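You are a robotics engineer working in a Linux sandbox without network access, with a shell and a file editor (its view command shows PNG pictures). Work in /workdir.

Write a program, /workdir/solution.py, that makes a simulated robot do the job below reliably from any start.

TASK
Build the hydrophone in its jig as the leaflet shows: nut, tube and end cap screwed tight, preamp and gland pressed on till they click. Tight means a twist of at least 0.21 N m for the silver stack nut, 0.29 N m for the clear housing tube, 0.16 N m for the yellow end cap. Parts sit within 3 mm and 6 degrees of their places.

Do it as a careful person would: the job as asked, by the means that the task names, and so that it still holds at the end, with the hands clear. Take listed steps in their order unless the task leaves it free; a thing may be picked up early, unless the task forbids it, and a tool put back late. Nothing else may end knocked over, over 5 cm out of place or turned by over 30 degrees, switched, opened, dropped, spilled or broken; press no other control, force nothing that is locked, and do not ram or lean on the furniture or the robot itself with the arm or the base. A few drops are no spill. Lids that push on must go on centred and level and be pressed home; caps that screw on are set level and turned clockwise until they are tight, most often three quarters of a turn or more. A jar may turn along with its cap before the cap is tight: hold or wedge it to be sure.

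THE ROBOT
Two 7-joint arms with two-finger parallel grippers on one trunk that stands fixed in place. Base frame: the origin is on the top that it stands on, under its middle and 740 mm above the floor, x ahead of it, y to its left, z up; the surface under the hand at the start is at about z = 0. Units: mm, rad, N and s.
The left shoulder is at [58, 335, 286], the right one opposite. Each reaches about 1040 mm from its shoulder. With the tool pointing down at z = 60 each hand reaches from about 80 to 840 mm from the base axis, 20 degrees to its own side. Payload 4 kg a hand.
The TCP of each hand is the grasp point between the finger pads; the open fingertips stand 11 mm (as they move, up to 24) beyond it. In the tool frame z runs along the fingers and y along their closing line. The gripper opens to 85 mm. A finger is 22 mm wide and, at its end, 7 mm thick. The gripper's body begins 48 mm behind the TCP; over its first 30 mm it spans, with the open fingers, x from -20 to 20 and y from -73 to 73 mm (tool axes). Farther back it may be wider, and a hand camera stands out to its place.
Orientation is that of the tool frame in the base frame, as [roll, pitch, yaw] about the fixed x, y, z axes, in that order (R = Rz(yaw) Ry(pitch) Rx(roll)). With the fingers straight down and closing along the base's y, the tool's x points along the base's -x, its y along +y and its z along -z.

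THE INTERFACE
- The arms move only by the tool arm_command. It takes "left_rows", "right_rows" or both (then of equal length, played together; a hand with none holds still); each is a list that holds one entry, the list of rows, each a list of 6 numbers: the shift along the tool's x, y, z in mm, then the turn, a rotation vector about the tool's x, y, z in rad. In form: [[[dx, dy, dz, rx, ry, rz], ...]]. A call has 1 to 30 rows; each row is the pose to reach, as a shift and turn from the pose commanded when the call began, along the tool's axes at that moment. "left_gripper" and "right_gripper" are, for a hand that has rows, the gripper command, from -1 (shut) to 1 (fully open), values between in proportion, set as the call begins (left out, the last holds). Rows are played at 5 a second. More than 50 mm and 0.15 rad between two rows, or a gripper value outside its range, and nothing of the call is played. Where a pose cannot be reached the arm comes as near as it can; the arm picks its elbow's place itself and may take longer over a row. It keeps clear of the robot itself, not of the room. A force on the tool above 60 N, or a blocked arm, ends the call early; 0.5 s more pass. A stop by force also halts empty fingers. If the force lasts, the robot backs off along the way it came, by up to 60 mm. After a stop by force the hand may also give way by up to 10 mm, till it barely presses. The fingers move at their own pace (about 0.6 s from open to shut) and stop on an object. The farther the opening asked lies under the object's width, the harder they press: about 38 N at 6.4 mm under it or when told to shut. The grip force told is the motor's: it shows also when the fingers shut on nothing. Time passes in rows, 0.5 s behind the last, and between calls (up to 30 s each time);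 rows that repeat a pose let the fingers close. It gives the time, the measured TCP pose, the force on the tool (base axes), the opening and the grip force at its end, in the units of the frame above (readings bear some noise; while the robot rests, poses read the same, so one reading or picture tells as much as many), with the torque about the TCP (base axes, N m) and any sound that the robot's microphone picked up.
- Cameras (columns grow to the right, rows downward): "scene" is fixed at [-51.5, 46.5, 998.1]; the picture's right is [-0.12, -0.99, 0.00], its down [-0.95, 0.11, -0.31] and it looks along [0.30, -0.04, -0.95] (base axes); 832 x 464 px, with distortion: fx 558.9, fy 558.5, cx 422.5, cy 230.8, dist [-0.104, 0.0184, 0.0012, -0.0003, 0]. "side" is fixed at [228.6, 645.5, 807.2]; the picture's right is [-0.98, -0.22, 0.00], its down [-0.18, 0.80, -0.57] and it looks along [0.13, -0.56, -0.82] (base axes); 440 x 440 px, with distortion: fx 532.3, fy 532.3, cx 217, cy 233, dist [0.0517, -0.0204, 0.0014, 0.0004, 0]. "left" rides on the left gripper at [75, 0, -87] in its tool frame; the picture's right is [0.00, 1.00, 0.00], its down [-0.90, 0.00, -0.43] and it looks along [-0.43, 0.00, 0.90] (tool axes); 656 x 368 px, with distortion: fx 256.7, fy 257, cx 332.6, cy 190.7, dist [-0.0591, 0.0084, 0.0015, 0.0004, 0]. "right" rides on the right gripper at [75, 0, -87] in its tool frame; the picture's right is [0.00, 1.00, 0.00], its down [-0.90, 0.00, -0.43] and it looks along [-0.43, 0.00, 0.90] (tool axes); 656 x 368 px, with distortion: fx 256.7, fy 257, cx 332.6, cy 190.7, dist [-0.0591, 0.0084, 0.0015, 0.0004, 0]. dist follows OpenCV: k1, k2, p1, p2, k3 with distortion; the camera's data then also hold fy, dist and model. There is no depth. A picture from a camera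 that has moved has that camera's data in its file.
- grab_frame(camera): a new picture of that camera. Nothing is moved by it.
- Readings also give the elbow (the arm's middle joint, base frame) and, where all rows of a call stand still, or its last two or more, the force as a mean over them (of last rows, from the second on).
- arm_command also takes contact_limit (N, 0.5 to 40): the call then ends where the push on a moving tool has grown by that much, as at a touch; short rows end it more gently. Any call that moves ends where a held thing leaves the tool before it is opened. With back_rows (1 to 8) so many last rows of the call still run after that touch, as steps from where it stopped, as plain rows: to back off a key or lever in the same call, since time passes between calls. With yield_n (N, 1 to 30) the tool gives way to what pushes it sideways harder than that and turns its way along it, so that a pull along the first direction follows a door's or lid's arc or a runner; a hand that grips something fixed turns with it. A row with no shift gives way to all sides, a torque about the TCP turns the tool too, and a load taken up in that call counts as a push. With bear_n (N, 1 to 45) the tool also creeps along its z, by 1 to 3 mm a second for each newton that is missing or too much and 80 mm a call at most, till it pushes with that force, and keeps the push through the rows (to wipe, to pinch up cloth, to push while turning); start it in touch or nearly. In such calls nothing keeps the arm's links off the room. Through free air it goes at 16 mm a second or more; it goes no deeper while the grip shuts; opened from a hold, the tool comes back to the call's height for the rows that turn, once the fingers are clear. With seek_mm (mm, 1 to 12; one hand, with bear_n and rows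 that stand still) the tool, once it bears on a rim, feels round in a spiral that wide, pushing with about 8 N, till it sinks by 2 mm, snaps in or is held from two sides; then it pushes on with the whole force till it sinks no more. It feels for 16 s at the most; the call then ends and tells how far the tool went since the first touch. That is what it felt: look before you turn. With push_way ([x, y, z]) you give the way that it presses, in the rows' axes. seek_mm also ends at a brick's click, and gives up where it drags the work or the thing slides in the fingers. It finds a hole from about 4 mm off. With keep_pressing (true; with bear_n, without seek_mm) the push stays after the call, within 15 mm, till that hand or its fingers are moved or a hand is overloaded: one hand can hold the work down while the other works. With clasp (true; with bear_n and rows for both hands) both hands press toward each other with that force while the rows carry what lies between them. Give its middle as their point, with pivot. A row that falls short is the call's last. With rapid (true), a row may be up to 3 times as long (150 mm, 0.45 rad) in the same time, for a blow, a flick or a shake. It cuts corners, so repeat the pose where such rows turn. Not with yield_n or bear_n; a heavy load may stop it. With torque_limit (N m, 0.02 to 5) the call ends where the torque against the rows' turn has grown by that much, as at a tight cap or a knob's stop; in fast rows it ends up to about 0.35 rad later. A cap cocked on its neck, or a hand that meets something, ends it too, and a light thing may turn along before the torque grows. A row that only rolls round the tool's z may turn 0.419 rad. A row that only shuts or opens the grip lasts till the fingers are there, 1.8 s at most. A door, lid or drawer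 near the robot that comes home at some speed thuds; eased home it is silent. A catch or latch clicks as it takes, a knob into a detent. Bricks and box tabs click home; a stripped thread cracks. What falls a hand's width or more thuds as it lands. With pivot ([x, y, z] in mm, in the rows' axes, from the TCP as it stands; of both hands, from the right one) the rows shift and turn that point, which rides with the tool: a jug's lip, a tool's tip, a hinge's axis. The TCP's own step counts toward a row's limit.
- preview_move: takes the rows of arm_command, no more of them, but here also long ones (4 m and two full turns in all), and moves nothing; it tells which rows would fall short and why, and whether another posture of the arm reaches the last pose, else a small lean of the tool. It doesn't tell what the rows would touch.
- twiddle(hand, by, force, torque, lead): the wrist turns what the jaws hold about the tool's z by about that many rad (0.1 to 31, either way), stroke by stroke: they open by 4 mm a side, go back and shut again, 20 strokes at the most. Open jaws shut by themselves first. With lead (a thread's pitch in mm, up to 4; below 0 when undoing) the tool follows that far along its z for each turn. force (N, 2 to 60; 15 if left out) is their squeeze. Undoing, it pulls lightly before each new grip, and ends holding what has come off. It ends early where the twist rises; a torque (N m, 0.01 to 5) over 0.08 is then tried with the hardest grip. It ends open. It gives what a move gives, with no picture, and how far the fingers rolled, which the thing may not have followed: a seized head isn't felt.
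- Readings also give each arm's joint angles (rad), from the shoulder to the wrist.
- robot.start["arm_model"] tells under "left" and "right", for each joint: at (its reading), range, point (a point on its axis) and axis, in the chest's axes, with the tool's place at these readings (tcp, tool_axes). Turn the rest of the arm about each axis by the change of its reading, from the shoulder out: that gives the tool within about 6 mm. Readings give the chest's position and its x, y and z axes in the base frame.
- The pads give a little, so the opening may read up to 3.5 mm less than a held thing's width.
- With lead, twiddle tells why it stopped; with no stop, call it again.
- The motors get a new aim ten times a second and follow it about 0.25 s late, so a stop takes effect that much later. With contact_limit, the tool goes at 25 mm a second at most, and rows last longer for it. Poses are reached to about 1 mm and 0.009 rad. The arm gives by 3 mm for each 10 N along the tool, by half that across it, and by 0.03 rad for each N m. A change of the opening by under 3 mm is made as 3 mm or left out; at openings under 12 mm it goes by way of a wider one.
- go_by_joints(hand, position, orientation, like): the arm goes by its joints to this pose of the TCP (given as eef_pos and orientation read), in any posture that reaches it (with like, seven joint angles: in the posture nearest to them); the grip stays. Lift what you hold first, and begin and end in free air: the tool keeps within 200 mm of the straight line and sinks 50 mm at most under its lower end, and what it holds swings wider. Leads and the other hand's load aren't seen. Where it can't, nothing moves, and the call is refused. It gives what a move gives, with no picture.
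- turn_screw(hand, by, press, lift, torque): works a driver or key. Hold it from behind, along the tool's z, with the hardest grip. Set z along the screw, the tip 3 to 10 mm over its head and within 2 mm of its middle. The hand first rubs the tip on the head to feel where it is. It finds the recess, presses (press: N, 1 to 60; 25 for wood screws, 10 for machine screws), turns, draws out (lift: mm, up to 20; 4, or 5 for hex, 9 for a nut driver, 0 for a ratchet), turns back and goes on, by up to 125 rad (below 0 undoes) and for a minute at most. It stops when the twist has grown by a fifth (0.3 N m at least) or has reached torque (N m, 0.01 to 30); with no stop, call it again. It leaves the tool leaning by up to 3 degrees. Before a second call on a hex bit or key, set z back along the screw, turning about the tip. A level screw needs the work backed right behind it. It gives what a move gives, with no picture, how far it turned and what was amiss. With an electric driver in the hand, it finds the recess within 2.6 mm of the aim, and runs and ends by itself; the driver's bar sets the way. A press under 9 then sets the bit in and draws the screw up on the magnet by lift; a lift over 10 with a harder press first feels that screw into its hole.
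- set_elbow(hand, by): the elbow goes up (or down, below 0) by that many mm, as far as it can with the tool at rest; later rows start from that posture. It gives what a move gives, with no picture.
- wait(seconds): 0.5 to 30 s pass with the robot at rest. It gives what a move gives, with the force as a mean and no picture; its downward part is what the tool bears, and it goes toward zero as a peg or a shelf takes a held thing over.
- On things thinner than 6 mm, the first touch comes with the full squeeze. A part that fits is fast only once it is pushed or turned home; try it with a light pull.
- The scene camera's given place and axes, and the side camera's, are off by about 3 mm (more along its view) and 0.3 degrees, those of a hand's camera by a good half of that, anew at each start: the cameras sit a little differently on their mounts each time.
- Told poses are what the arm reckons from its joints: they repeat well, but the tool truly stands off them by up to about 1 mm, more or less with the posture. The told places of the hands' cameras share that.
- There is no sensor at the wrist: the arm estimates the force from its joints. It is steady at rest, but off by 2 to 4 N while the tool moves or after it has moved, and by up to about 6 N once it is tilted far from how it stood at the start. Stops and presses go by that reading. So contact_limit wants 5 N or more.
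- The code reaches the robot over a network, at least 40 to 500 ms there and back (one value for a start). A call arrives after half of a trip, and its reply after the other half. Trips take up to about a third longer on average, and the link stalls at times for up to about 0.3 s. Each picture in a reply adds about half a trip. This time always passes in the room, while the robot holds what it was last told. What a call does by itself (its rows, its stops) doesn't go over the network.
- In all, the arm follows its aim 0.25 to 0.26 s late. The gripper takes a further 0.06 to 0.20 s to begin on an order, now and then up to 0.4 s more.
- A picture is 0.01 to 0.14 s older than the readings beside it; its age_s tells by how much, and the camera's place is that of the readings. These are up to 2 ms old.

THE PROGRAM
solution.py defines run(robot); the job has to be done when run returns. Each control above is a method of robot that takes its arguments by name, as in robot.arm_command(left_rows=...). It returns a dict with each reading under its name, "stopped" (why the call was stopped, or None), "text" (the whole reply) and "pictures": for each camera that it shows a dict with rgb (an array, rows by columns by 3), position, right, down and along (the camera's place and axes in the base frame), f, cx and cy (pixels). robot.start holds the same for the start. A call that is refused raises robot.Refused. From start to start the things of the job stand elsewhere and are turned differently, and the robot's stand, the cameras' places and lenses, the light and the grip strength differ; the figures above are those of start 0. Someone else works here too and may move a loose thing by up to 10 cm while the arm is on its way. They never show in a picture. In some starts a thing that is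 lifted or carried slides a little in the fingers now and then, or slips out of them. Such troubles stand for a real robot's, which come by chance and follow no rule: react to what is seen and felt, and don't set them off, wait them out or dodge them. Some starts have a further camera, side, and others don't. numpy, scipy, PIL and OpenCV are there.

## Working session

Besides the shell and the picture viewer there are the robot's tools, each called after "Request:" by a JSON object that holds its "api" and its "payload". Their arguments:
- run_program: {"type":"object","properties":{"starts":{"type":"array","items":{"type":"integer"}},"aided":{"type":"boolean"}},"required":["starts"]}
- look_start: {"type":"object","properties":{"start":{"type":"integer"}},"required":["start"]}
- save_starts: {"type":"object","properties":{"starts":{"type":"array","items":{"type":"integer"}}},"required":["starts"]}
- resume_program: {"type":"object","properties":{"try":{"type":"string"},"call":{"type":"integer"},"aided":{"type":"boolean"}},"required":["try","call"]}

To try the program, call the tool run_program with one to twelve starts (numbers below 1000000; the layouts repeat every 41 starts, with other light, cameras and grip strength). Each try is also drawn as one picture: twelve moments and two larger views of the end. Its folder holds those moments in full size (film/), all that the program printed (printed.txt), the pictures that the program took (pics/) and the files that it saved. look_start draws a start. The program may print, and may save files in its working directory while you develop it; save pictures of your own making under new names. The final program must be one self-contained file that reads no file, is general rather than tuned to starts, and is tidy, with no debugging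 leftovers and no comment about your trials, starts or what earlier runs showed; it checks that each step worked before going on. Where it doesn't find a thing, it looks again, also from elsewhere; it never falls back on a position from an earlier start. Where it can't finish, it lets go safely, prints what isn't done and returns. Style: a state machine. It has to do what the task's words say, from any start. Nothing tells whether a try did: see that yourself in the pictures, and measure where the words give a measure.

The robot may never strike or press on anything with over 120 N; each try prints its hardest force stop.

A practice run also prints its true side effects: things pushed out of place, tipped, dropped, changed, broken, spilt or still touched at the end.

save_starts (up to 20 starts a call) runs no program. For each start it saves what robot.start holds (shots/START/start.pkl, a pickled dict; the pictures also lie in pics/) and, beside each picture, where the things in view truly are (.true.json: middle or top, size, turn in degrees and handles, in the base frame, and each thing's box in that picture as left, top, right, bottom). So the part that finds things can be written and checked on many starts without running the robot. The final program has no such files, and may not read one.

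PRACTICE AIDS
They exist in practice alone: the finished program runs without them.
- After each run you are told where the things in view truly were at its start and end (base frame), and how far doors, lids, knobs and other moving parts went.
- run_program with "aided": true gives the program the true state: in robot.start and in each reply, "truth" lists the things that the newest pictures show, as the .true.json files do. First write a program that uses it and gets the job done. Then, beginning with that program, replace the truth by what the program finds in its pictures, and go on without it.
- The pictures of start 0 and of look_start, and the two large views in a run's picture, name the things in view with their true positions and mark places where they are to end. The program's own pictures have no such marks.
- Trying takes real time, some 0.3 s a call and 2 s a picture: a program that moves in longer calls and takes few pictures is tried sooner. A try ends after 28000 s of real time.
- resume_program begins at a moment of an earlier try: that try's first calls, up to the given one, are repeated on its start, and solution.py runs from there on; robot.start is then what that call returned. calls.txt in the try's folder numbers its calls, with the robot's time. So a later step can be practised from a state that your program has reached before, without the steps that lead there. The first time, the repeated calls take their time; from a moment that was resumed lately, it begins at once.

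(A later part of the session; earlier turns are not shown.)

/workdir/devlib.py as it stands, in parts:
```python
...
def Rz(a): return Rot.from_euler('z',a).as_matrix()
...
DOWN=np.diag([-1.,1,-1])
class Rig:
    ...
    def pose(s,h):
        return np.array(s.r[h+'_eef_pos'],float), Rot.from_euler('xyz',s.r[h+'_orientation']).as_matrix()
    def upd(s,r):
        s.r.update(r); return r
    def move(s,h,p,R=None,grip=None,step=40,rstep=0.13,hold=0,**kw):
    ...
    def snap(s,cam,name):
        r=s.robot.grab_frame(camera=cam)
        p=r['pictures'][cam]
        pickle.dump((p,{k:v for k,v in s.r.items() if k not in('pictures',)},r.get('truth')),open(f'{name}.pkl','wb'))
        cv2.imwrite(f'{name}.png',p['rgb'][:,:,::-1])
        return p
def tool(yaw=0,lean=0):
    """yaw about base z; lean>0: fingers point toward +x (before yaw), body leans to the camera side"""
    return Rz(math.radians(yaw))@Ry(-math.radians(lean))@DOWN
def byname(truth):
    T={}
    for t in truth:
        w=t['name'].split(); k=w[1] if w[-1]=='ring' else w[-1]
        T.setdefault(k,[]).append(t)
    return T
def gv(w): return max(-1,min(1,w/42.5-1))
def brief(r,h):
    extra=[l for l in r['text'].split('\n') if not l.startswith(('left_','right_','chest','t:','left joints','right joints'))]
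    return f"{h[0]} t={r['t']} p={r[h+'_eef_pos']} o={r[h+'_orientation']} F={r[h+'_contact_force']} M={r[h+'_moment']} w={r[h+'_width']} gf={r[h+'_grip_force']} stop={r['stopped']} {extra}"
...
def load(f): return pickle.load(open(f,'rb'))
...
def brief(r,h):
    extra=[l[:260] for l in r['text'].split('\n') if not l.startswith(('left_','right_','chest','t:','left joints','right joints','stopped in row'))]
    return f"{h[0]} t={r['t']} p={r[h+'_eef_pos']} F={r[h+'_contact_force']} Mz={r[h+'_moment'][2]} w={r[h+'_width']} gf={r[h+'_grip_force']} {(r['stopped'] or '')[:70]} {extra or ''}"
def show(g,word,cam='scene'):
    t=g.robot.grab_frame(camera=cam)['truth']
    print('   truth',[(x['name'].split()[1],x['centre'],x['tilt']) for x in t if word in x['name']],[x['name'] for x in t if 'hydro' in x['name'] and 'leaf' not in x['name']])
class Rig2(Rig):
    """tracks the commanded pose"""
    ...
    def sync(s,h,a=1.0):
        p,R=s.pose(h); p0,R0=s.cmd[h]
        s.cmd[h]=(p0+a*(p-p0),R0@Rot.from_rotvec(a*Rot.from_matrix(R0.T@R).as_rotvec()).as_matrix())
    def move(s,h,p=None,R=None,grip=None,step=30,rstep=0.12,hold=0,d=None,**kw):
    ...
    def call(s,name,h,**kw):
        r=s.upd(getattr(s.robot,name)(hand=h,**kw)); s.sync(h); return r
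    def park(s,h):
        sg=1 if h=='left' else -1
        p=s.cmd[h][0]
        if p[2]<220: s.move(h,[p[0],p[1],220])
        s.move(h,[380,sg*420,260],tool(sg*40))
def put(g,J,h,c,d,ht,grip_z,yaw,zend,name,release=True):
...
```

Request:
{"api": "resume_program", "payload": {"try": "007_start18", "call": 139, "aided": true}}

```text
start 18: the program ran to its end; ended at 324 s after 8 calls; force stops 0; side effects: hy nut is still touched; picture: runs/008_start18/film.png
truly, at the start (base frame, mm): red seal ring middle [445.0, 130.0, 20.0], turned -88.0 degrees; blue insulating sleeve middle [358.0, 87.0, 32.0], turned 134.0 degrees; cream piezo ring middle [360.0, 180.0, 21.0], turned -94.0 degrees; copper contact ring middle [285.0, -95.0, 20.0], turned -85.0 degrees; cream piezo ring middle [360.0, 250.0, 21.0], turned -89.0 degrees; copper contact ring middle [285.0, -165.0, 20.0], turned -89.0 degrees; cream piezo ring middle [285.0, 180.0, 21.0], turned -89.0 degrees; copper contact ring middle [360.0, -95.0, 20.0], turned -90.0 degrees; cream piezo ring middle [285.0, 250.0, 21.0], turned -94.0 degrees; brass tail weight middle [370.0, -230.0, 16.0], turned 24.0 degrees; silver stack nut middle [358.0, -343.0, 7.0], turned 51.0 degrees; green preamp can middle [297.0, -249.0, 18.0], turned 100.0 degrees; clear housing tube middle [453.0, 264.0, 36.0], turned 110.0 degrees; yellow end cap middle [465.0, -79.0, 19.0], turned -100.0 degrees; black cable gland middle [499.0, -202.0, 19.0], turned -14.0 degrees; hydrophone foot middle [355.0, 10.0, 66.0], turned -90.0 degrees
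truly, at the end (base frame, mm): red seal ring middle [447.0, 128.0, 20.0], turned -88.0 degrees; blue insulating sleeve middle [355.0, 10.0, 57.0], turned 113.0 degrees; cream piezo ring middle [355.0, 10.0, 38.0], turned -97.0 degrees; copper contact ring middle [355.0, 10.0, 44.0], turned -83.0 degrees; cream piezo ring middle [355.0, 10.0, 51.0], turned -83.0 degrees; copper contact ring middle [355.0, 11.0, 57.0], turned -89.0 degrees; cream piezo ring middle [355.0, 11.0, 64.0], turned -90.0 degrees; copper contact ring middle [356.0, 11.0, 70.0], turned -91.0 degrees; cream piezo ring middle [355.0, 11.0, 76.0], turned -95.0 degrees; brass tail weight middle [355.0, 11.0, 87.0], turned 23.0 degrees; silver stack nut middle [355.0, 10.0, 108.0], turned 75.0 degrees; green preamp can middle [297.0, -249.0, 18.0], turned 100.0 degrees; clear housing tube middle [521.0, 289.0, 34.0], turned 23.0 degrees; yellow end cap middle [465.0, -79.0, 19.0], turned -100.0 degrees; black cable gland middle [501.0, -194.0, 19.0], turned 77.0 degrees; hydrophone foot middle [355.0, 10.0, 66.0], turned -90.0 degrees
r t=304.2 p=[355.0, 10.1, 134.2] F=[1.3, 1.5, 2.5] Mz=0.08 w=27.6 gf=31.2  ['the left upper arm leant on something, up to 16 N', 'stops so far: 1']
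   truth [('stack', [355.0, 10.0, 116.0], 1)] ['hydrophone foot']
r t=323.1 p=[355.0, 10.4, 124.9] F=[-1.3, 1.0, 10.0] Mz=0.08 w=27.2 gf=31.6  ['the right tool went since the first touch: [-0.1, 0.1, -1.2]', 'the left upper arm leant on something, up to 11 N', 'stops so far: 1']
   truth [('stack', [355.0, 10.0, 108.0], 0)] ['hydrophone foot']
```

```bash
cd /workdir; ls runs; tail -3 runs/008*/calls.txt
```

```text
002_start0
003_start1
004_start1
005_start0
006_start18
007_start18
008_start18
145 323.1 s arm_command
146 323.5 s grab_frame
147 324.1 s grab_frame
```

```bash
cd /workdir && cat > solution.py <<'EOF'
import sys; sys.path.insert(0,'/workdir')
from devlib import *
def run(robot):
    print(robot.start.keys()) if 'left_eef_pos' not in robot.start else None
    r=robot.wait(seconds=0.5); robot.start.update(r)
    g=Rig2(robot); h='right'; J=np.array([355,10,0.])
    print(r['left_elbow'],r['left_joint angles'],r['left_eef_pos'],r['right_joint angles'])
    g.park('left'); print(g.r['left_elbow'],g.r['left_joint angles'])
    for i in range(4):
        r=g.call('twiddle',h,by=6.3,lead=2,torque=0.3,force=20); print(brief(r,h),r['right_orientation'],r['right_joint angles'][6]); show(g,'nut')
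        print('yaw',[t['yaw'] for t in robot.grab_frame(camera='scene')['truth'] if 'nut' in t['name']])
        if 'tight' in r['text'] or 'rose' in r['text']: break
    g.move(h,grip=gv(45),hold=2); g.move(h,J+[0,0,190]); g.snap(h,'nut_done')
    T=byname(robot.grab_frame(camera='scene')['truth'])
    c=np.array(T['can'][0]['centre']); dz=put(g,J,'left',c,34,18,c[2]-6,-30,100,'preamp',release=False); show(g,'preamp'); h='left'
    for f in (8,14,20,28):
        r=g.move(h,hold=12,bear_n=f); print(f,brief(r,h),'under',g.pose(h)[0][2]-dz); show(g,'preamp')
        if 'click' in r['text']: break
    g.move(h,grip=gv(50),hold=2); g.move(h,J+[0,0,200]); show(g,'preamp')
EOF
```

```text
(no output)
```

Request:
{"api": "resume_program", "payload": {"try": "008_start18", "call": 147, "aided": true}}

```text
start 18: the program ran to its end; ended at 507 s after 41 calls; force stops 0; side effects: none; picture: runs/009_start18/film.png
truly, at the start (base frame, mm): red seal ring middle [445.0, 130.0, 20.0], turned -88.0 degrees; blue insulating sleeve middle [358.0, 87.0, 32.0], turned 134.0 degrees; cream piezo ring middle [360.0, 180.0, 21.0], turned -94.0 degrees; copper contact ring middle [285.0, -95.0, 20.0], turned -85.0 degrees; cream piezo ring middle [360.0, 250.0, 21.0], turned -89.0 degrees; copper contact ring middle [285.0, -165.0, 20.0], turned -89.0 degrees; cream piezo ring middle [285.0, 180.0, 21.0], turned -89.0 degrees; copper contact ring middle [360.0, -95.0, 20.0], turned -90.0 degrees; cream piezo ring middle [285.0, 250.0, 21.0], turned -94.0 degrees; brass tail weight middle [370.0, -230.0, 16.0], turned 24.0 degrees; silver stack nut middle [358.0, -343.0, 7.0], turned 51.0 degrees; green preamp can middle [297.0, -249.0, 18.0],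 turned 100.0 degrees; clear housing tube middle [453.0, 264.0, 36.0], turned 110.0 degrees; yellow end cap middle [465.0, -79.0, 19.0], turned -100.0 degrees; black cable gland middle [499.0, -202.0, 19.0], turned -14.0 degrees; hydrophone foot middle [355.0, 10.0, 66.0], turned -90.0 degrees
truly, at the end (base frame, mm): red seal ring middle [447.0, 128.0, 20.0], turned -88.0 degrees; cream piezo ring middle [355.0, 10.0, 38.0], turned -97.0 degrees; copper contact ring middle [356.0, 10.0, 44.0], turned -83.0 degrees; cream piezo ring middle [356.0, 9.0, 51.0], turned -83.0 degrees; copper contact ring middle [355.0, 10.0, 57.0], turned -89.0 degrees; cream piezo ring middle [355.0, 10.0, 64.0], turned -90.0 degrees; copper contact ring middle [356.0, 10.0, 70.0], turned -91.0 degrees; cream piezo ring middle [356.0, 10.0, 77.0], turned -95.0 degrees; brass tail weight middle [356.0, 10.0, 88.0], turned 23.0 degrees; silver stack nut middle [355.0, 10.0, 104.0], turned 73.0 degrees; green preamp can middle [355.0, 10.0, 120.0], turned 134.0 degrees; clear housing tube middle [525.0, 289.0, 33.0], turned 23.0 degrees; yellow end cap middle [465.0, -79.0, 19.0], turned -100.0 degrees; black cable gland middle [501.0, -194.0, 19.0], turned 77.0 degrees; hydrophone foot middle [355.0, 10.0, 66.0], turned -90.0 degrees; hydrophone kit board middle [365.0, 10.0, 12.0], turned -90.0 degrees
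5, 0.846, 2.061]
[182.9, 660.0, 516.0] [-1.175, 1.005, -1.967, 1.873, 0.906, 1.719, 1.574]
r t=354.2 p=[354.9, 10.0, 124.3] F=[0.8, -1.0, 2.7] Mz=-0.13 w=41.2 gf=0.0  ['stops so far: 1', 'fingers rolled: 6.301', 'strokes: 3'] [-3.141, 0.006, -0.014] -0.66
   truth [('stack', [355.0, 10.0, 107.0], 0)] ['hydrophone foot', 'hydrophone kit board']
yaw [75.0]
r t=388.0 p=[355.7, 10.2, 123.5] F=[-0.6, 0.7, 2.3] Mz=-0.14 w=41.2 gf=0.1  ['stops so far: 1', 'fingers rolled: 6.301', 'strokes: 4'] [3.136, 0.009, -0.033] -0.757
   truth [('stack', [355.0, 10.0, 106.0], 0)] ['hydrophone foot', 'hydrophone kit board']
yaw [73.0]
r t=421.3 p=[355.4, 10.6, 122.2] F=[0.3, 0.0, 3.1] Mz=-0.09 w=41.2 gf=0.0  ['stops so far: 1', 'fingers rolled: 6.301', 'strokes: 4'] [3.131, 0.01, -0.05] -0.803
   truth [('stack', [355.0, 10.0, 105.0], 0)] ['hydrophone foot', 'hydrophone kit board']
yaw [72.0]
r t=455.1 p=[355.5, 10.9, 121.1] F=[-1.7, 2.7, 1.9] Mz=-0.06 w=41.2 gf=0.2  ['stops so far: 1', 'fingers rolled: 6.301', 'strokes: 4'] [3.116, 0.013, -0.068] -0.815
   truth [('stack', [355.0, 10.0, 104.0], 0)] ['hydrophone foot', 'hydrophone kit board']
yaw [71.0]
preamp l t=477.7 p=[296.9, -249.1, 34.0] F=[-0.1, -0.7, -0.3] Mz=0.05 w=33.6 gf=31.2  ['stops so far: 1']
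   l t=485.9 p=[354.7, 10.4, 143.4] F=[-0.2, -0.8, -2.4] Mz=-0.03 w=33.6 gf=30.8 stopped in row 5 (left hand): the force on the tool changed by as much ['stops so far: 1'] under 117.7
   truth [('preamp', [355.0, 10.0, 128.0], 0)] ['hydrophone foot', 'hydrophone kit board']
8 l t=489.9 p=[354.8, 10.2, 141.1] F=[-0.9, 2.4, 8.9] Mz=-0.08 w=33.6 gf=31.0  ['stops so far: 1'] under 115.38888888888889
   truth [('preamp', [355.0, 10.0, 125.0], 0)] ['hydrophone foot', 'hydrophone kit board']
14 l t=493.9 p=[354.9, 10.4, 135.5] F=[-0.9, 2.1, 13.3] Mz=0.05 w=33.6 gf=31.2  ['heard: snap', 'stops so far: 1'] under 109.78888888888889
   truth [('preamp', [355.0, 10.0, 120.0], 0)] ['hydrophone foot', 'hydrophone kit board']
20 l t=498.0 p=[354.9, 10.2, 135.3] F=[-1.9, 3.4, 19.0] Mz=0.04 w=33.6 gf=31.1  ['stops so far: 1'] under 109.5888888888889
   truth [('preamp', [355.0, 10.0, 119.0], 0)] ['hydrophone foot', 'hydrophone kit board']
28 l t=501.9 p=[355.3, 9.8, 130.6] F=[-0.9, 5.0, 26.9] Mz=0.04 w=33.6 gf=31.2  ['stops so far: 1'] under 104.88888888888889
   truth [('preamp', [355.0, 10.0, 119.0], 0)] ['hydrophone foot', 'hydrophone kit board']
   truth [('preamp', [355.0, 10.0, 120.0], 0)] ['hydrophone foot', 'hydrophone kit board']
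```

```bash
cd /workdir; head -c 2500 runs/009*/printed.txt; tail -1 runs/009*/calls.txt
```

```text
[327.0, 565.0, 60.0] [-0.672, 2.143, -2.621, 2.332, 1.314, 1.772, 3.077] [358.2, 189.1, 160.1] [0.646, 0.569, -0.311, 1.759, 0.225, 0.846, 2.061]
[182.9, 660.0, 516.0] [-1.175, 1.005, -1.967, 1.873, 0.906, 1.719, 1.574]
r t=354.2 p=[354.9, 10.0, 124.3] F=[0.8, -1.0, 2.7] Mz=-0.13 w=41.2 gf=0.0  ['stops so far: 1', 'fingers rolled: 6.301', 'strokes: 3'] [-3.141, 0.006, -0.014] -0.66
   truth [('stack', [355.0, 10.0, 107.0], 0)] ['hydrophone foot', 'hydrophone kit board']
yaw [75.0]
r t=388.0 p=[355.7, 10.2, 123.5] F=[-0.6, 0.7, 2.3] Mz=-0.14 w=41.2 gf=0.1  ['stops so far: 1', 'fingers rolled: 6.301', 'strokes: 4'] [3.136, 0.009, -0.033] -0.757
   truth [('stack', [355.0, 10.0, 106.0], 0)] ['hydrophone foot', 'hydrophone kit board']
yaw [73.0]
r t=421.3 p=[355.4, 10.6, 122.2] F=[0.3, 0.0, 3.1] Mz=-0.09 w=41.2 gf=0.0  ['stops so far: 1', 'fingers rolled: 6.301', 'strokes: 4'] [3.131, 0.01, -0.05] -0.803
   truth [('stack', [355.0, 10.0, 105.0], 0)] ['hydrophone foot', 'hydrophone kit board']
yaw [72.0]
r t=455.1 p=[355.5, 10.9, 121.1] F=[-1.7, 2.7, 1.9] Mz=-0.06 w=41.2 gf=0.2  ['stops so far: 1', 'fingers rolled: 6.301', 'strokes: 4'] [3.116, 0.013, -0.068] -0.815
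   truth [('stack', [355.0, 10.0, 104.0], 0)] ['hydrophone foot', 'hydrophone kit board']
yaw [71.0]
preamp l t=477.7 p=[296.9, -249.1, 34.0] F=[-0.1, -0.7, -0.3] Mz=0.05 w=33.6 gf=31.2  ['stops so far: 1']
   l t=485.9 p=[354.7, 10.4, 143.4] F=[-0.2, -0.8, -2.4] Mz=-0.03 w=33.6 gf=30.8 stopped in row 5 (left hand): the force on the tool changed by as much ['stops so far: 1'] under 117.7
   truth [('preamp', [355.0, 10.0, 128.0], 0)] ['hydrophone foot', 'hydrophone kit board']
8 l t=489.9 p=[354.8, 10.2, 141.1] F=[-0.9, 2.4, 8.9] Mz=-0.08 w=33.6 gf=31.0  ['stops so far: 1'] under 115.38888888888889
   truth [('preamp', [355.0, 10.0, 125.0], 0)] ['hydrophone foot', 'hydrophone kit board']
14 l t=493.9 p=[354.9, 10.4, 135.5] F=[-0.9, 2.1, 13.3] Mz=0.05 w=33.6 gf=31.2  ['heard: snap', 'stops so far: 1'] under 109.78888888888889
   truth [('preamp', [355.0, 10.0, 120.0], 0)] ['hydrophone foot', 'hydrophone kit board']
20 l t=498.0 p=[354.9, 10.2, 135.3] F=[-1.9, 3.4, 19.0] Mz=0.04 w=33.6 gf=31.1  ['stops so far: 1'] under 109.5888888888889
   truth [('preamp', [355.0, 10.0, 119.0], 0)] ['hydrophone foot', 'hydrophone kit board']
28 l t=501.9 p=[355.3, 9.8, 130.6] F=[-0.9, 5.0, 26.9] Mz=0.04 w=33.6 gf=31.2  ['stops so far: 1'] under 104.88888888888889
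   truth [('preamp', [355.0, 10.0, 119.0], 0)] ['hydr188 506.7 s grab_frame
```

```bash
cd /workdir
cat >> devlib.py <<'EOF'
def roll(g,h,ang,step=0.35,dz=0,grip=None,pre=0,**kw):
    n=math.ceil(abs(ang)/step)
    rows=[[0.]*6]*pre+[[0,0,dz*(i+1)/n,0,0,ang*(i+1)/n] for i in range(n)]
    a={h+'_rows':[rows]}
    if grip is not None: a[h+'_gripper']=grip
    r=g.upd(g.robot.arm_command(**a,**kw)); p,R=g.cmd[h]
    g.cmd[h]=(p+R[:,2]*dz,R@Rz(ang)); g.sync(h,1.0 if r['stopped'] else 0.0)
    return r
def tr(g,word):
    return [(t['centre'],t['yaw'],t['tilt']) for t in g.robot.grab_frame(camera='scene')['truth'] if word in t['name']]
EOF
cat > solution.py <<'EOF'
import sys; sys.path.insert(0,'/workdir')
from devlib import *
def run(robot):
    r=robot.wait(seconds=0.5); robot.start.update(r)
    g=Rig2(robot); h='right'; J=np.array([355,10,0.])
    g.park('left')
    g.move(h,grip=gv(36),hold=2)
    g.move(h,J+[0,0,124],tool(30)); print(g.r['right_joint angles'],g.r['right_elbow'])
    for i in range(6):
        r=roll(g,h,5.4,grip=gv(25),pre=2,dz=0.0,torque_limit=0.2); print(brief(r,h),r['right_joint angles'][6],r['right_elbow'],tr(g,'nut'))
        st=r['stopped']
        g.move(h,grip=gv(36),hold=1)
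        if st: break
        r=roll(g,h,-5.4,step=0.41); g.move(h,J+[0,0,124-0.86*(i+1)],tool(30))
    for i in range(3):
        r=g.call('twiddle',h,by=8,lead=1,torque=0.3,force=15); print(brief(r,h),r['right_orientation'],r['right_joint angles'][6],tr(g,'nut'))
        if '8.0' not in r['text'].split('rolled')[1]: break
    for tq in (0.45,0.6,0.9):
        r=g.call('twiddle',h,by=2,lead=1,torque=tq,force=15); print(tq,brief(r,h),tr(g,'nut'))
EOF
```

```text
(no output)
```

Request:
{"api": "resume_program", "payload": {"try": "008_start18", "call": 147, "aided": true}}

```text
start 18: the program ran to its end; ended at 440 s after 16 calls; force stops 0; side effects: none; picture: runs/010_start18/film.png
truly, at the start (base frame, mm): red seal ring middle [445.0, 130.0, 20.0], turned -88.0 degrees; blue insulating sleeve middle [358.0, 87.0, 32.0], turned 134.0 degrees; cream piezo ring middle [360.0, 180.0, 21.0], turned -94.0 degrees; copper contact ring middle [285.0, -95.0, 20.0], turned -85.0 degrees; cream piezo ring middle [360.0, 250.0, 21.0], turned -89.0 degrees; copper contact ring middle [285.0, -165.0, 20.0], turned -89.0 degrees; cream piezo ring middle [285.0, 180.0, 21.0], turned -89.0 degrees; copper contact ring middle [360.0, -95.0, 20.0], turned -90.0 degrees; cream piezo ring middle [285.0, 250.0, 21.0], turned -94.0 degrees; brass tail weight middle [370.0, -230.0, 16.0], turned 24.0 degrees; silver stack nut middle [358.0, -343.0, 7.0], turned 51.0 degrees; green preamp can middle [297.0, -249.0, 18.0], turned 100.0 degrees; clear housing tube middle [453.0, 264.0, 36.0], turned 110.0 degrees; yellow end cap middle [465.0, -79.0, 19.0], turned -100.0 degrees; black cable gland middle [499.0, -202.0, 19.0], turned -14.0 degrees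; hydrophone foot middle [355.0, 10.0, 66.0], turned -90.0 degrees
truly, at the end (base frame, mm): red seal ring middle [447.0, 128.0, 20.0], turned -88.0 degrees; cream piezo ring middle [355.0, 10.0, 38.0], turned -97.0 degrees; copper contact ring middle [355.0, 10.0, 44.0], turned -83.0 degrees; cream piezo ring middle [355.0, 9.0, 51.0], turned -83.0 degrees; copper contact ring middle [355.0, 10.0, 57.0], turned -89.0 degrees; cream piezo ring middle [355.0, 10.0, 64.0], turned -90.0 degrees; copper contact ring middle [355.0, 10.0, 70.0], turned -91.0 degrees; cream piezo ring middle [355.0, 10.0, 76.0], turned -95.0 degrees; brass tail weight middle [355.0, 10.0, 87.0], turned 23.0 degrees; silver stack nut middle [355.0, 10.0, 105.0], turned 169.0 degrees; green preamp can middle [297.0, -249.0, 18.0], turned 100.0 degrees; clear housing tube middle [523.0, 289.0, 34.0], turned 23.0 degrees; yellow end cap middle [465.0, -79.0, 19.0], turned -100.0 degrees; black cable gland middle [501.0, -194.0, 19.0], turned 77.0 degrees; hydrophone foot middle [355.0, 10.0, 66.0], turned -90.0 degrees; hydrophone kit board middle [365.0, 10.0, 12.0], turned -90.0 degrees
[0.531, 0.606, -0.478, 1.765, 0.353, 0.859, 2.52] [268.1, -214.9, 633.0]
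r t=341.4 p=[356.6, 10.2, 119.9] F=[1.5, 1.4, 1.7] Mz=0.07 w=26.8 gf=17.8 stopped in row 12 (right hand): the torque grew by the amount asked; t ['stops so far: 1'] -0.117 [161.8, -123.1, 638.1] [([355.0, 10.0, 107.0], -110.0, 0)]
r t=378.1 p=[354.9, 9.5, 118.8] F=[-0.3, 0.2, 3.2] Mz=-0.04 w=40.8 gf=0.0  ['stops so far: 1', 'fingers rolled: 7.994', 'strokes: 4'] [-3.138, 0.009, -1.274] -1.737 [([355.0, 10.0, 106.0], 152.0, 0)]
0.45 r t=393.9 p=[354.9, 9.6, 118.6] F=[-0.4, 1.8, 2.9] Mz=-0.01 w=40.8 gf=0.0  ['stops so far: 1', 'fingers rolled: 2.007', 'strokes: 3'] [([355.0, 10.0, 106.0], 37.0, 0)]
0.6 r t=416.4 p=[354.9, 9.7, 119.6] F=[-1.3, -0.9, 3.0] Mz=-0.03 w=40.8 gf=0.1  ['stops so far: 1', 'fingers rolled: 2.007', 'strokes: 3'] [([355.0, 10.0, 105.0], -77.0, 0)]
0.9 r t=438.9 p=[355.0, 10.2, 120.1] F=[-1.0, 0.4, 1.7] Mz=-0.16 w=40.8 gf=0.1  ['stops so far: 1', 'fingers rolled: 2.007', 'strokes: 3'] [([355.0, 10.0, 105.0], 169.0, 0)]
```

```bash
cd /workdir; head -c 600 runs/010*/printed.txt; tail -1 runs/010*/calls.txt
```

```text
[0.531, 0.606, -0.478, 1.765, 0.353, 0.859, 2.52] [268.1, -214.9, 633.0]
r t=341.4 p=[356.6, 10.2, 119.9] F=[1.5, 1.4, 1.7] Mz=0.07 w=26.8 gf=17.8 stopped in row 12 (right hand): the torque grew by the amount asked; t ['stops so far: 1'] -0.117 [161.8, -123.1, 638.1] [([355.0, 10.0, 107.0], -110.0, 0)]
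r t=378.1 p=[354.9, 9.5, 118.8] F=[-0.3, 0.2, 3.2] Mz=-0.04 w=40.8 gf=0.0  ['stops so far: 1', 'fingers rolled: 7.994', 'strokes: 4'] [-3.138, 0.009, -1.274] -1.737 [([355.0, 10.0, 106.0], 152.0, 0)]
0.45 r t=393.9 p=[354.9, 9.6, 118.6] F=[-0.4, 1.8, 2.9] Mz=-0.01 w=40.8 gf=0.0  ['stops so far: 163 439.2 s grab_frame
```

```bash
cd /workdir && cat > solution.py <<'EOF'
import sys; sys.path.insert(0,'/workdir')
from devlib import *
def run(robot):
    r=robot.wait(seconds=0.5); robot.start.update(r)
    g=Rig2(robot); h='right'; J=np.array([355,10,0.])
    g.park('left')
    g.move(h,grip=gv(36),hold=2)
    g.move(h,J+[0,0,124],tool(30))
    for i in range(5):
        r=roll(g,h,5.4,grip=gv(25),pre=2,dz=0.0); print(brief(r,h),r['right_joint angles'][6],r['right_elbow'],tr(g,'nut'))
        g.move(h,grip=gv(36),hold=1)
        r=roll(g,h,-5.4,step=0.41); g.move(h,J+[0,0,124-0.86*(i+1)],tool(30))
    for i in range(4):
        r=g.call('twiddle',h,by=8,lead=1,torque=0.3,force=15); print(brief(r,h),r['right_orientation'],r['right_joint angles'][6],tr(g,'nut'))
        if r['fingers rolled']<7.8: break
    print(r['text'][-400:])
    for tq in (0.45,0.6,0.9):
        r=g.call('twiddle',h,by=2,lead=1,torque=tq,force=15); print(tq,brief(r,h),tr(g,'nut'))
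EOF
```

```text
(no output)
```

Request:
{"api": "resume_program", "payload": {"try": "008_start18", "call": 147, "aided": true}}

```text
start 18: the program ran to its end; ended at 534 s after 40 calls; force stops 0; side effects: none; picture: runs/011_start18/film.png
truly, at the start (base frame, mm): red seal ring middle [445.0, 130.0, 20.0], turned -88.0 degrees; blue insulating sleeve middle [358.0, 87.0, 32.0], turned 134.0 degrees; cream piezo ring middle [360.0, 180.0, 21.0], turned -94.0 degrees; copper contact ring middle [285.0, -95.0, 20.0], turned -85.0 degrees; cream piezo ring middle [360.0, 250.0, 21.0], turned -89.0 degrees; copper contact ring middle [285.0, -165.0, 20.0], turned -89.0 degrees; cream piezo ring middle [285.0, 180.0, 21.0], turned -89.0 degrees; copper contact ring middle [360.0, -95.0, 20.0], turned -90.0 degrees; cream piezo ring middle [285.0, 250.0, 21.0], turned -94.0 degrees; brass tail weight middle [370.0, -230.0, 16.0], turned 24.0 degrees; silver stack nut middle [358.0, -343.0, 7.0], turned 51.0 degrees; green preamp can middle [297.0, -249.0, 18.0], turned 100.0 degrees; clear housing tube middle [453.0, 264.0, 36.0], turned 110.0 degrees; yellow end cap middle [465.0, -79.0, 19.0], turned -100.0 degrees; black cable gland middle [499.0, -202.0, 19.0], turned -14.0 degrees; hydrophone foot middle [355.0, 10.0, 66.0], turned -90.0 degrees
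truly, at the end (base frame, mm): red seal ring middle [447.0, 128.0, 20.0], turned -88.0 degrees; cream piezo ring middle [355.0, 10.0, 38.0], turned -97.0 degrees; copper contact ring middle [355.0, 10.0, 44.0], turned -84.0 degrees; cream piezo ring middle [356.0, 10.0, 51.0], turned -84.0 degrees; copper contact ring middle [355.0, 11.0, 57.0], turned -90.0 degrees; cream piezo ring middle [355.0, 10.0, 63.0], turned -93.0 degrees; copper contact ring middle [356.0, 11.0, 70.0], turned -97.0 degrees; cream piezo ring middle [356.0, 10.0, 76.0], turned -104.0 degrees; brass tail weight middle [356.0, 10.0, 87.0], turned 12.0 degrees; silver stack nut middle [355.0, 10.0, 101.0], turned 164.0 degrees; green preamp can middle [297.0, -249.0, 18.0], turned 100.0 degrees; clear housing tube middle [535.0, 289.0, 28.0], turned -133.0 degrees; yellow end cap middle [465.0, -79.0, 19.0], turned -100.0 degrees; black cable gland middle [501.0, -194.0, 19.0], turned 77.0 degrees; hydrophone foot middle [355.0, 10.0, 66.0], turned -91.0 degrees; hydrophone kit board middle [365.0, 10.0, 12.0], turned -90.0 degrees
r t=342.0 p=[354.4, 8.1, 119.9] F=[-0.4, 2.2, 3.1] Mz=-0.02 w=26.8 gf=18.0  ['stops so far: 1'] -1.749 [65.9, -6.0, 555.0] [([355.0, 10.0, 107.0], 126.0, 0)]
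r t=356.1 p=[355.0, 10.0, 120.4] F=[0.9, 3.2, 2.6] Mz=0.04 w=26.8 gf=16.3  ['stops so far: 1'] -1.73 [63.1, 3.0, 542.9] [([355.0, 9.0, 106.0], -175.0, 0)]
r t=370.0 p=[354.7, 9.8, 120.2] F=[-0.6, 1.2, 2.1] Mz=-0.02 w=27.6 gf=16.8  ['stops so far: 1'] -1.756 [65.1, -2.1, 550.1] [([355.0, 10.0, 105.0], -120.0, 0)]
r t=383.9 p=[354.7, 9.9, 120.0] F=[1.6, 0.6, 4.2] Mz=-0.12 w=28.0 gf=18.2  ['stops so far: 1'] -1.688 [53.9, 21.0, 519.0] [([355.0, 10.0, 104.0], -70.0, 0)]
r t=398.2 p=[354.4, 9.4, 120.1] F=[2.2, -2.3, 1.8] Mz=-0.12 w=27.2 gf=17.5  ['stops so far: 1'] -1.733 [59.8, 5.9, 540.0] [([354.0, 10.0, 104.0], -22.0, 0)]
r t=431.2 p=[355.1, 9.1, 118.6] F=[-1.6, 0.8, 2.6] Mz=0.03 w=41.2 gf=0.1  ['stops so far: 1', 'fingers rolled: 7.994', 'strokes: 3'] [3.139, 0.002, -1.194] -1.909 [([355.0, 10.0, 102.0], -119.0, 0)]
r t=472.8 p=[355.1, 9.5, 118.3] F=[0.9, -0.4, 2.9] Mz=-0.08 w=41.2 gf=0.0 the twist at the wrist rose to the torque asked for ['stops so far: 1', 'fingers rolled: 6.283', 'strokes: 5', 'stopped: the twist at the wrist rose to the torque asked for'] [-3.141, 0.002, -0.574] -1.288 [([355.0, 10.0, 101.0], -138.0, 0)]
8, 2.86]
right_moment: [0.04, -0.09, -0.08]
right_width: 41.2
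right_grip_force: 0.0
right_joint angles: [0.993, 0.555, 0.208, 1.78, -0.152, 0.822, -1.288]
right_elbow: [185.9, -146.1, 643.0]
chest position: [-0.0, -0.0, 285.8]
chest axes: [[1.0, 0.0, 0.0], [0.0, 1.0, 0.0], [0.0, 0.0, 1.0]]
stops so far: 1
fingers rolled: 6.283
strokes: 5
stopped: the twist at the wrist rose to the torque asked for
0.45 r t=493.5 p=[355.2, 10.0, 118.1] F=[-0.6, 1.0, 3.0] Mz=-0.25 w=40.4 gf=0.0  ['stops so far: 1', 'fingers rolled: 2.007', 'strokes: 3'] [([355.0, 10.0, 101.0], 171.0, 0)]
0.6 r t=510.6 p=[355.3, 10.0, 118.3] F=[-0.3, -1.2, 2.1] Mz=-0.08 w=41.6 gf=0.0  ['stops so far: 1', 'fingers rolled: 2.007', 'strokes: 2'] [([355.0, 10.0, 101.0], 167.0, 0)]
0.9 r t=533.2 p=[355.2, 10.1, 118.6] F=[-0.3, 0.5, 2.2] Mz=-0.11 w=41.2 gf=0.0  ['stops so far: 1', 'fingers rolled: 2.007', 'strokes: 2'] [([355.0, 10.0, 101.0], 164.0, 0)]
```

```bash
cd /workdir; head -c 1800 runs/011*/printed.txt; tail -1 runs/011*/calls.txt
```

```text
r t=342.0 p=[354.4, 8.1, 119.9] F=[-0.4, 2.2, 3.1] Mz=-0.02 w=26.8 gf=18.0  ['stops so far: 1'] -1.749 [65.9, -6.0, 555.0] [([355.0, 10.0, 107.0], 126.0, 0)]
r t=356.1 p=[355.0, 10.0, 120.4] F=[0.9, 3.2, 2.6] Mz=0.04 w=26.8 gf=16.3  ['stops so far: 1'] -1.73 [63.1, 3.0, 542.9] [([355.0, 9.0, 106.0], -175.0, 0)]
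r t=370.0 p=[354.7, 9.8, 120.2] F=[-0.6, 1.2, 2.1] Mz=-0.02 w=27.6 gf=16.8  ['stops so far: 1'] -1.756 [65.1, -2.1, 550.1] [([355.0, 10.0, 105.0], -120.0, 0)]
r t=383.9 p=[354.7, 9.9, 120.0] F=[1.6, 0.6, 4.2] Mz=-0.12 w=28.0 gf=18.2  ['stops so far: 1'] -1.688 [53.9, 21.0, 519.0] [([355.0, 10.0, 104.0], -70.0, 0)]
r t=398.2 p=[354.4, 9.4, 120.1] F=[2.2, -2.3, 1.8] Mz=-0.12 w=27.2 gf=17.5  ['stops so far: 1'] -1.733 [59.8, 5.9, 540.0] [([354.0, 10.0, 104.0], -22.0, 0)]
r t=431.2 p=[355.1, 9.1, 118.6] F=[-1.6, 0.8, 2.6] Mz=0.03 w=41.2 gf=0.1  ['stops so far: 1', 'fingers rolled: 7.994', 'strokes: 3'] [3.139, 0.002, -1.194] -1.909 [([355.0, 10.0, 102.0], -119.0, 0)]
r t=472.8 p=[355.1, 9.5, 118.3] F=[0.9, -0.4, 2.9] Mz=-0.08 w=41.2 gf=0.0 the twist at the wrist rose to the torque asked for ['stops so far: 1', 'fingers rolled: 6.283', 'strokes: 5', 'stopped: the twist at the wrist rose to the torque asked for'] [-3.141, 0.002, -0.574] -1.288 [([355.0, 10.0, 101.0], -138.0, 0)]
8, 2.86]
right_moment: [0.04, -0.09, -0.08]
right_width: 41.2
right_grip_force: 0.0
right_joint angles: [0.993, 0.555, 0.208, 1.78, -0.152, 0.822, -1.288]
right_elbow: [185.9, -146.1, 643.0]
chest position: [-0.0, -0.0, 285.8]
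chest axes: [[1.0, 0.0, 0.0], [0.0, 1.0, 0.0], [0.0, 0.0, 1.0]]
stops so far: 1
fingers rolled: 6.283
strokes: 5
stopped: the twist at the wrist rose to the torque asked for
0.45 r t=493.5 p=[355.2, 10.0, 118.1] F=[-0.6, 1.0, 3.0] Mz=-0.25 w=40.4 gf=0.0  ['stops so far: 1187 533.6 s grab_frame
```

```bash
cd /workdir
mkdir -p src && cat > src/a_geometry.py <<'EOF'
"""Builds the hydrophone in its jig with a two-armed robot. Units: mm, rad, N."""
import math
from dataclasses import dataclass, replace

import cv2
import numpy as np
from scipy.optimize import least_squares
from scipy.spatial.transform import Rotation

# ---------------------------------------------------------------- geometry

UP = np.array([0.0, 0.0, 1.0])
TOOL_DOWN = np.diag([-1.0, 1.0, -1.0])
rad = math.radians


def vec(*values):
    return np.array(values, float)


def unit(v):
    return v / np.maximum(np.linalg.norm(v, axis=-1, keepdims=True), 1e-9)


def turn(rotvec):
    return Rotation.from_rotvec(rotvec).as_matrix()


def rotvec_of(matrix):
    return Rotation.from_matrix(matrix).as_rotvec()


def wrap(angle):
    return (angle + math.pi) % (2 * math.pi) - math.pi


def bearing(v):
    return math.atan2(v[1], v[0])


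def heading(angle):
    return vec(math.cos(angle), math.sin(angle), 0)


def angle_between(a, b):
    return math.acos(np.clip(unit(a) @ unit(b), -1, 1))


def shortest_turn(a, b):
    """The least rotation that takes direction a to direction b."""
    return turn(unit(np.cross(a, b)) * angle_between(a, b))


def at_height(point, z):
    return vec(point[0], point[1], z)


def tool_axes(yaw, lean=0.0):
    """Fingers down, camera on the side opposite to yaw; lean > 0 lowers the camera's side."""
    return turn(UP * yaw) @ turn(vec(0, -lean, 0)) @ TOOL_DOWN


def yaw_and_tilt(axes):
    """Splits tool axes into a yaw and a tilt (a rotation vector in the yawed frame)."""
    tilt = shortest_turn(-UP, axes[:, 2])
    yaw = bearing(-(tilt.T @ axes)[:, 0])
    return yaw, turn(-UP * yaw) @ rotvec_of(tilt)


@dataclass
class Pose:
    at: np.ndarray
    axes: np.ndarray

    def to_world(self, points):
        return points @ self.axes.T + self.at

    def to_local(self, points):
        return (points - self.at) @ self.axes

    def moved(self, shift):
        return Pose(self.at + shift, self.axes)

    def towards(self, other, share):
        swing = rotvec_of(self.axes.T @ other.axes)
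        return Pose(self.at + share * (other.at - self.at), self.axes @ turn(share * swing))


@dataclass
class Cylinder:
    """An obstacle between two end points."""
    foot: np.ndarray
    head: np.ndarray
    radius: float

    def distance(self, points):
        half = np.linalg.norm(self.head - self.foot) / 2
        axis = unit(self.head - self.foot)
        offset = points - (self.foot + self.head) / 2
        along = offset @ axis
        out = np.sqrt(np.maximum((offset ** 2).sum(-1) - along ** 2, 0)) - self.radius
        over = np.abs(along) - half
        return np.hypot(np.maximum(out, 0), np.maximum(over, 0)) + np.minimum(np.maximum(out, over), 0)


@dataclass
class Box:
    """An obstacle with a pose and half sizes."""
    pose: Pose
    half: np.ndarray

    @staticmethod
    def between(low, high):
        low, high = vec(*low), vec(*high)
        return Box(Pose((low + high) / 2, np.eye(3)), (high - low) / 2)

    def distance(self, points):
        out = np.abs(self.pose.to_local(points)) - self.half
        return np.linalg.norm(np.maximum(out, 0), axis=-1) + np.minimum(out.max(-1), 0)


def clearance(points, obstacles):
    return min((float(o.distance(points).min()) for o in obstacles), default=math.inf)


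EOF
cat > src/b_body.py <<'EOF'
# ---------------------------------------------------------------- the robot's body

SIDES = {"left": 1, "right": -1}
UPPER_ARM, FOREARM, WRIST_TO_TCP = 421.0, 314.5, 309.5
CAMERA_IN_TOOL = vec(75, 0, -87)
PAD_HALF, FULL_OPENING = 11.0, 85.0


def shoulder(side):
    return vec(58, 335 * SIDES[side], 286)


def tip_reach(opening):
    """How far the fingertips stand beyond the TCP."""
    return float(np.interp(opening, [0, 20, 38, 57, 70.6, 85.3], [23.7, 23.8, 22.4, 19.2, 15.8, 10.7]))


def block_points(low, high, step):
    """Points on the faces of a box."""
    ticks = [np.linspace(a, b, max(2, math.ceil((b - a) / step) + 1)) for a, b in zip(low, high)]
    grid = np.stack(np.meshgrid(*ticks, indexing="ij"), -1).reshape(-1, 3)
    return grid[(np.isclose(grid, low) | np.isclose(grid, high)).any(1)]


def finger_points(opening):
    """Points on both fingers, in the tool frame."""
    y, tip = opening / 2, tip_reach(opening)
    one = np.vstack([block_points((-11, y, tip - 10), (11, y + 8, tip), 4),
                     block_points((-11, y, tip - 38), (11, y + 14, tip - 10), 7),
                     block_points((-17, y + 2, tip - 52), (17, y + 26, tip - 38), 9)])
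    return np.vstack([one, one * vec(1, -1, 1)])


def housing_points(opening):
    """Points on the gripper's body, the camera and the wrist, in the tool frame."""
    span = 62 + 11 * opening / FULL_OPENING
    return np.vstack([block_points((-20, -span, -88), (20, span, -46), 14),
                      block_points((-58, -40, -135), (40, 40, -88), 18),
                      block_points((52, -20, -125), (96, 20, -78), 14),
                      block_points((-46, -50, -200), (98, 50, -135), 26),
                      block_points((-44, -44, -340), (44, 44, -200), 44)])


def hand_points(opening):
    return np.vstack([finger_points(opening), housing_points(opening)])


@dataclass
class Posture:
    """The arm's shape with its elbow straight up."""
    elbow: np.ndarray
    wrist: np.ndarray
    roll: float       # the last joint, from 0 to 2 pi between its stops
    slack: float      # how far the nearest joint is from its limit (below 0: out of reach)


def posture(side, pose):
    start = shoulder(side)
    wrist = pose.at - WRIST_TO_TCP * pose.axes[:, 2]
    span = np.linalg.norm(wrist - start)
    line = (wrist - start) / span
    hinge = unit(np.cross(UP, line))
    along = (span ** 2 + UPPER_ARM ** 2 - FOREARM ** 2) / (2 * span)
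    elbow = start + along * line + math.sqrt(max(UPPER_ARM ** 2 - along ** 2, 0)) * np.cross(line, hinge)
    forearm = unit(wrist - elbow)
    bend = angle_between(forearm, pose.axes[:, 2])
    wrist_hinge = unit(np.cross(forearm, pose.axes[:, 2]))
    roll = math.atan2(wrist_hinge @ -pose.axes[:, 0], wrist_hinge @ pose.axes[:, 1]) % (2 * math.pi)
    slack = min((span - 256) / 100, (722 - span) / 100, 1.98 - bend, bend - 0.25,
                2.6 - angle_between(hinge, wrist_hinge), math.pi - 0.2 - abs(roll - math.pi),
                1.7 - abs(bearing(line)) + max(0.0, line[2] - 0.7) * 3)
    return Posture(elbow, wrist, roll, slack)


EOF
cat > build.sh <<'EOF'
#!/bin/sh
cd /workdir && cat src/*.py > hydro.py
EOF
chmod +x build.sh; ./build.sh; python3 - <<'EOF'
from hydro import *
import pickle,glob
for f in ['shots/0/start.pkl','shots/1/start.pkl']+glob.glob('runs/004_start1/side*.pkl')+glob.glob('runs/002_start0/leaf[048].pkl'):
    s=pickle.load(open(f,'rb')); s=s[1] if isinstance(s,tuple) else s
    for h in SIDES:
        if 'runs' in f and h=='left': continue
        P=Pose(vec(*s[h+'_eef_pos']),Rotation.from_euler('xyz',s[h+'_orientation']).as_matrix())
        q=posture(h,P); print(f[-18:],h,q.elbow.round(),s[h+'_elbow'],'q7',round(math.pi-q.roll if h=='left' else q.roll-math.pi,2),s[h+'_joint angles'][3:],round(q.slack,2))
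# room extents
from devlib import proj
def ground(p,u,v,z=0):
    K=np.array([[p['f'],0,p['cx']],[0,p['fy'],p['cy']],[0,0,1]])
    x,y=cv2.undistortPoints(np.array([[[u,v]]],float),K,np.array(p['dist']))[0,0]
    d=p['along']+x*p['right']+y*p['down']; return (p['position']+d*(z-p['position'][2])/d[2]).round()
p=pickle.load(open('shots/0/start.pkl','rb'))['pictures']['scene']
print([ground(p,*q) for q in [(105,77),(668,18),(778,392),(85,440)]],[ground(p,*q,9) for q in [(236,154),(535,121),(238,302)]], ground(p,445,323,100))
p=pickle.load(open('shots/1/start.pkl','rb'))['pictures']['scene']
print([ground(p,*q) for q in [(176,64),(722,64),(818,440),(113,460)]])
p=pickle.load(open('shots/8/start.pkl','rb'))['pictures']['scene']
print([ground(p,*q) for q in [(105,350),(700,420)]])
print(len(hand_points(50)))
EOF
```

```text
shots/0/start.pkl left [166. 321. 693.] [182.0, 393.1, 684.0] q7 3.02 [1.609, 0.239, 1.283, 2.791] -0.07
shots/0/start.pkl right [ 191. -260.  678.] [227.1, -314.0, 672.2] q7 2.62 [1.576, 0.223, 1.213, 2.423] 0.32
shots/1/start.pkl left [188. 313. 686.] [229.9, 442.0, 653.9] q7 2.97 [1.635, 0.471, 1.267, 2.532] -0.03
shots/1/start.pkl right [ 120. -312.  702.] [180.0, -414.8, 679.8] q7 2.79 [1.508, 0.351, 1.52, 2.424] 0.15
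4_start1/side0.pkl right [  15. -338.  705.] [81.9, -533.0, 654.2] q7 -1.66 [2.534, 0.805, 0.353, 2.73] -0.2
4_start1/side1.pkl right [  18. -338.  705.] [85.1, -534.9, 652.9] q7 -1.64 [2.529, 0.777, 0.344, 2.773] -0.19
4_start1/side2.pkl right [ 237. -298.  665.] [376.0, -589.0, 386.2] q7 -0.46 [2.45, 1.48, 0.958, 2.868] 0.07
2_start0/leaf4.pkl right [ 205. -141.  629.] [241.2, -164.0, 627.9] q7 1.48 [1.688, 1.124, 0.737, 1.384] 0.39
2_start0/leaf0.pkl right [224. -77. 575.] [266.9, -101.0, 572.0] q7 1.9 [1.018, 0.904, 1.122, 1.775] 0.7
2_start0/leaf8.pkl right [ 215. -184.  646.] [223.9, -189.9, 646.8] q7 0.83 [2.131, 1.682, 0.452, 0.817] 0.19
[array([697., 648.,   0.]), array([ 700., -595.,    0.]), array([-110., -591.,    0.]), array([-44., 642.,   0.])] [array([467., 355.,   9.]), array([ 469., -243.,    9.]), array([170., 356.,   9.])] [ 77.  -5. 100.]
[array([731., 553.,   0.]), array([ 710., -697.,    0.]), array([-102., -688.,    0.]), array([-99., 541.,   0.])]
[array([-113.,  501.,    0.]), array([   3., -727.,    0.])]
890
```

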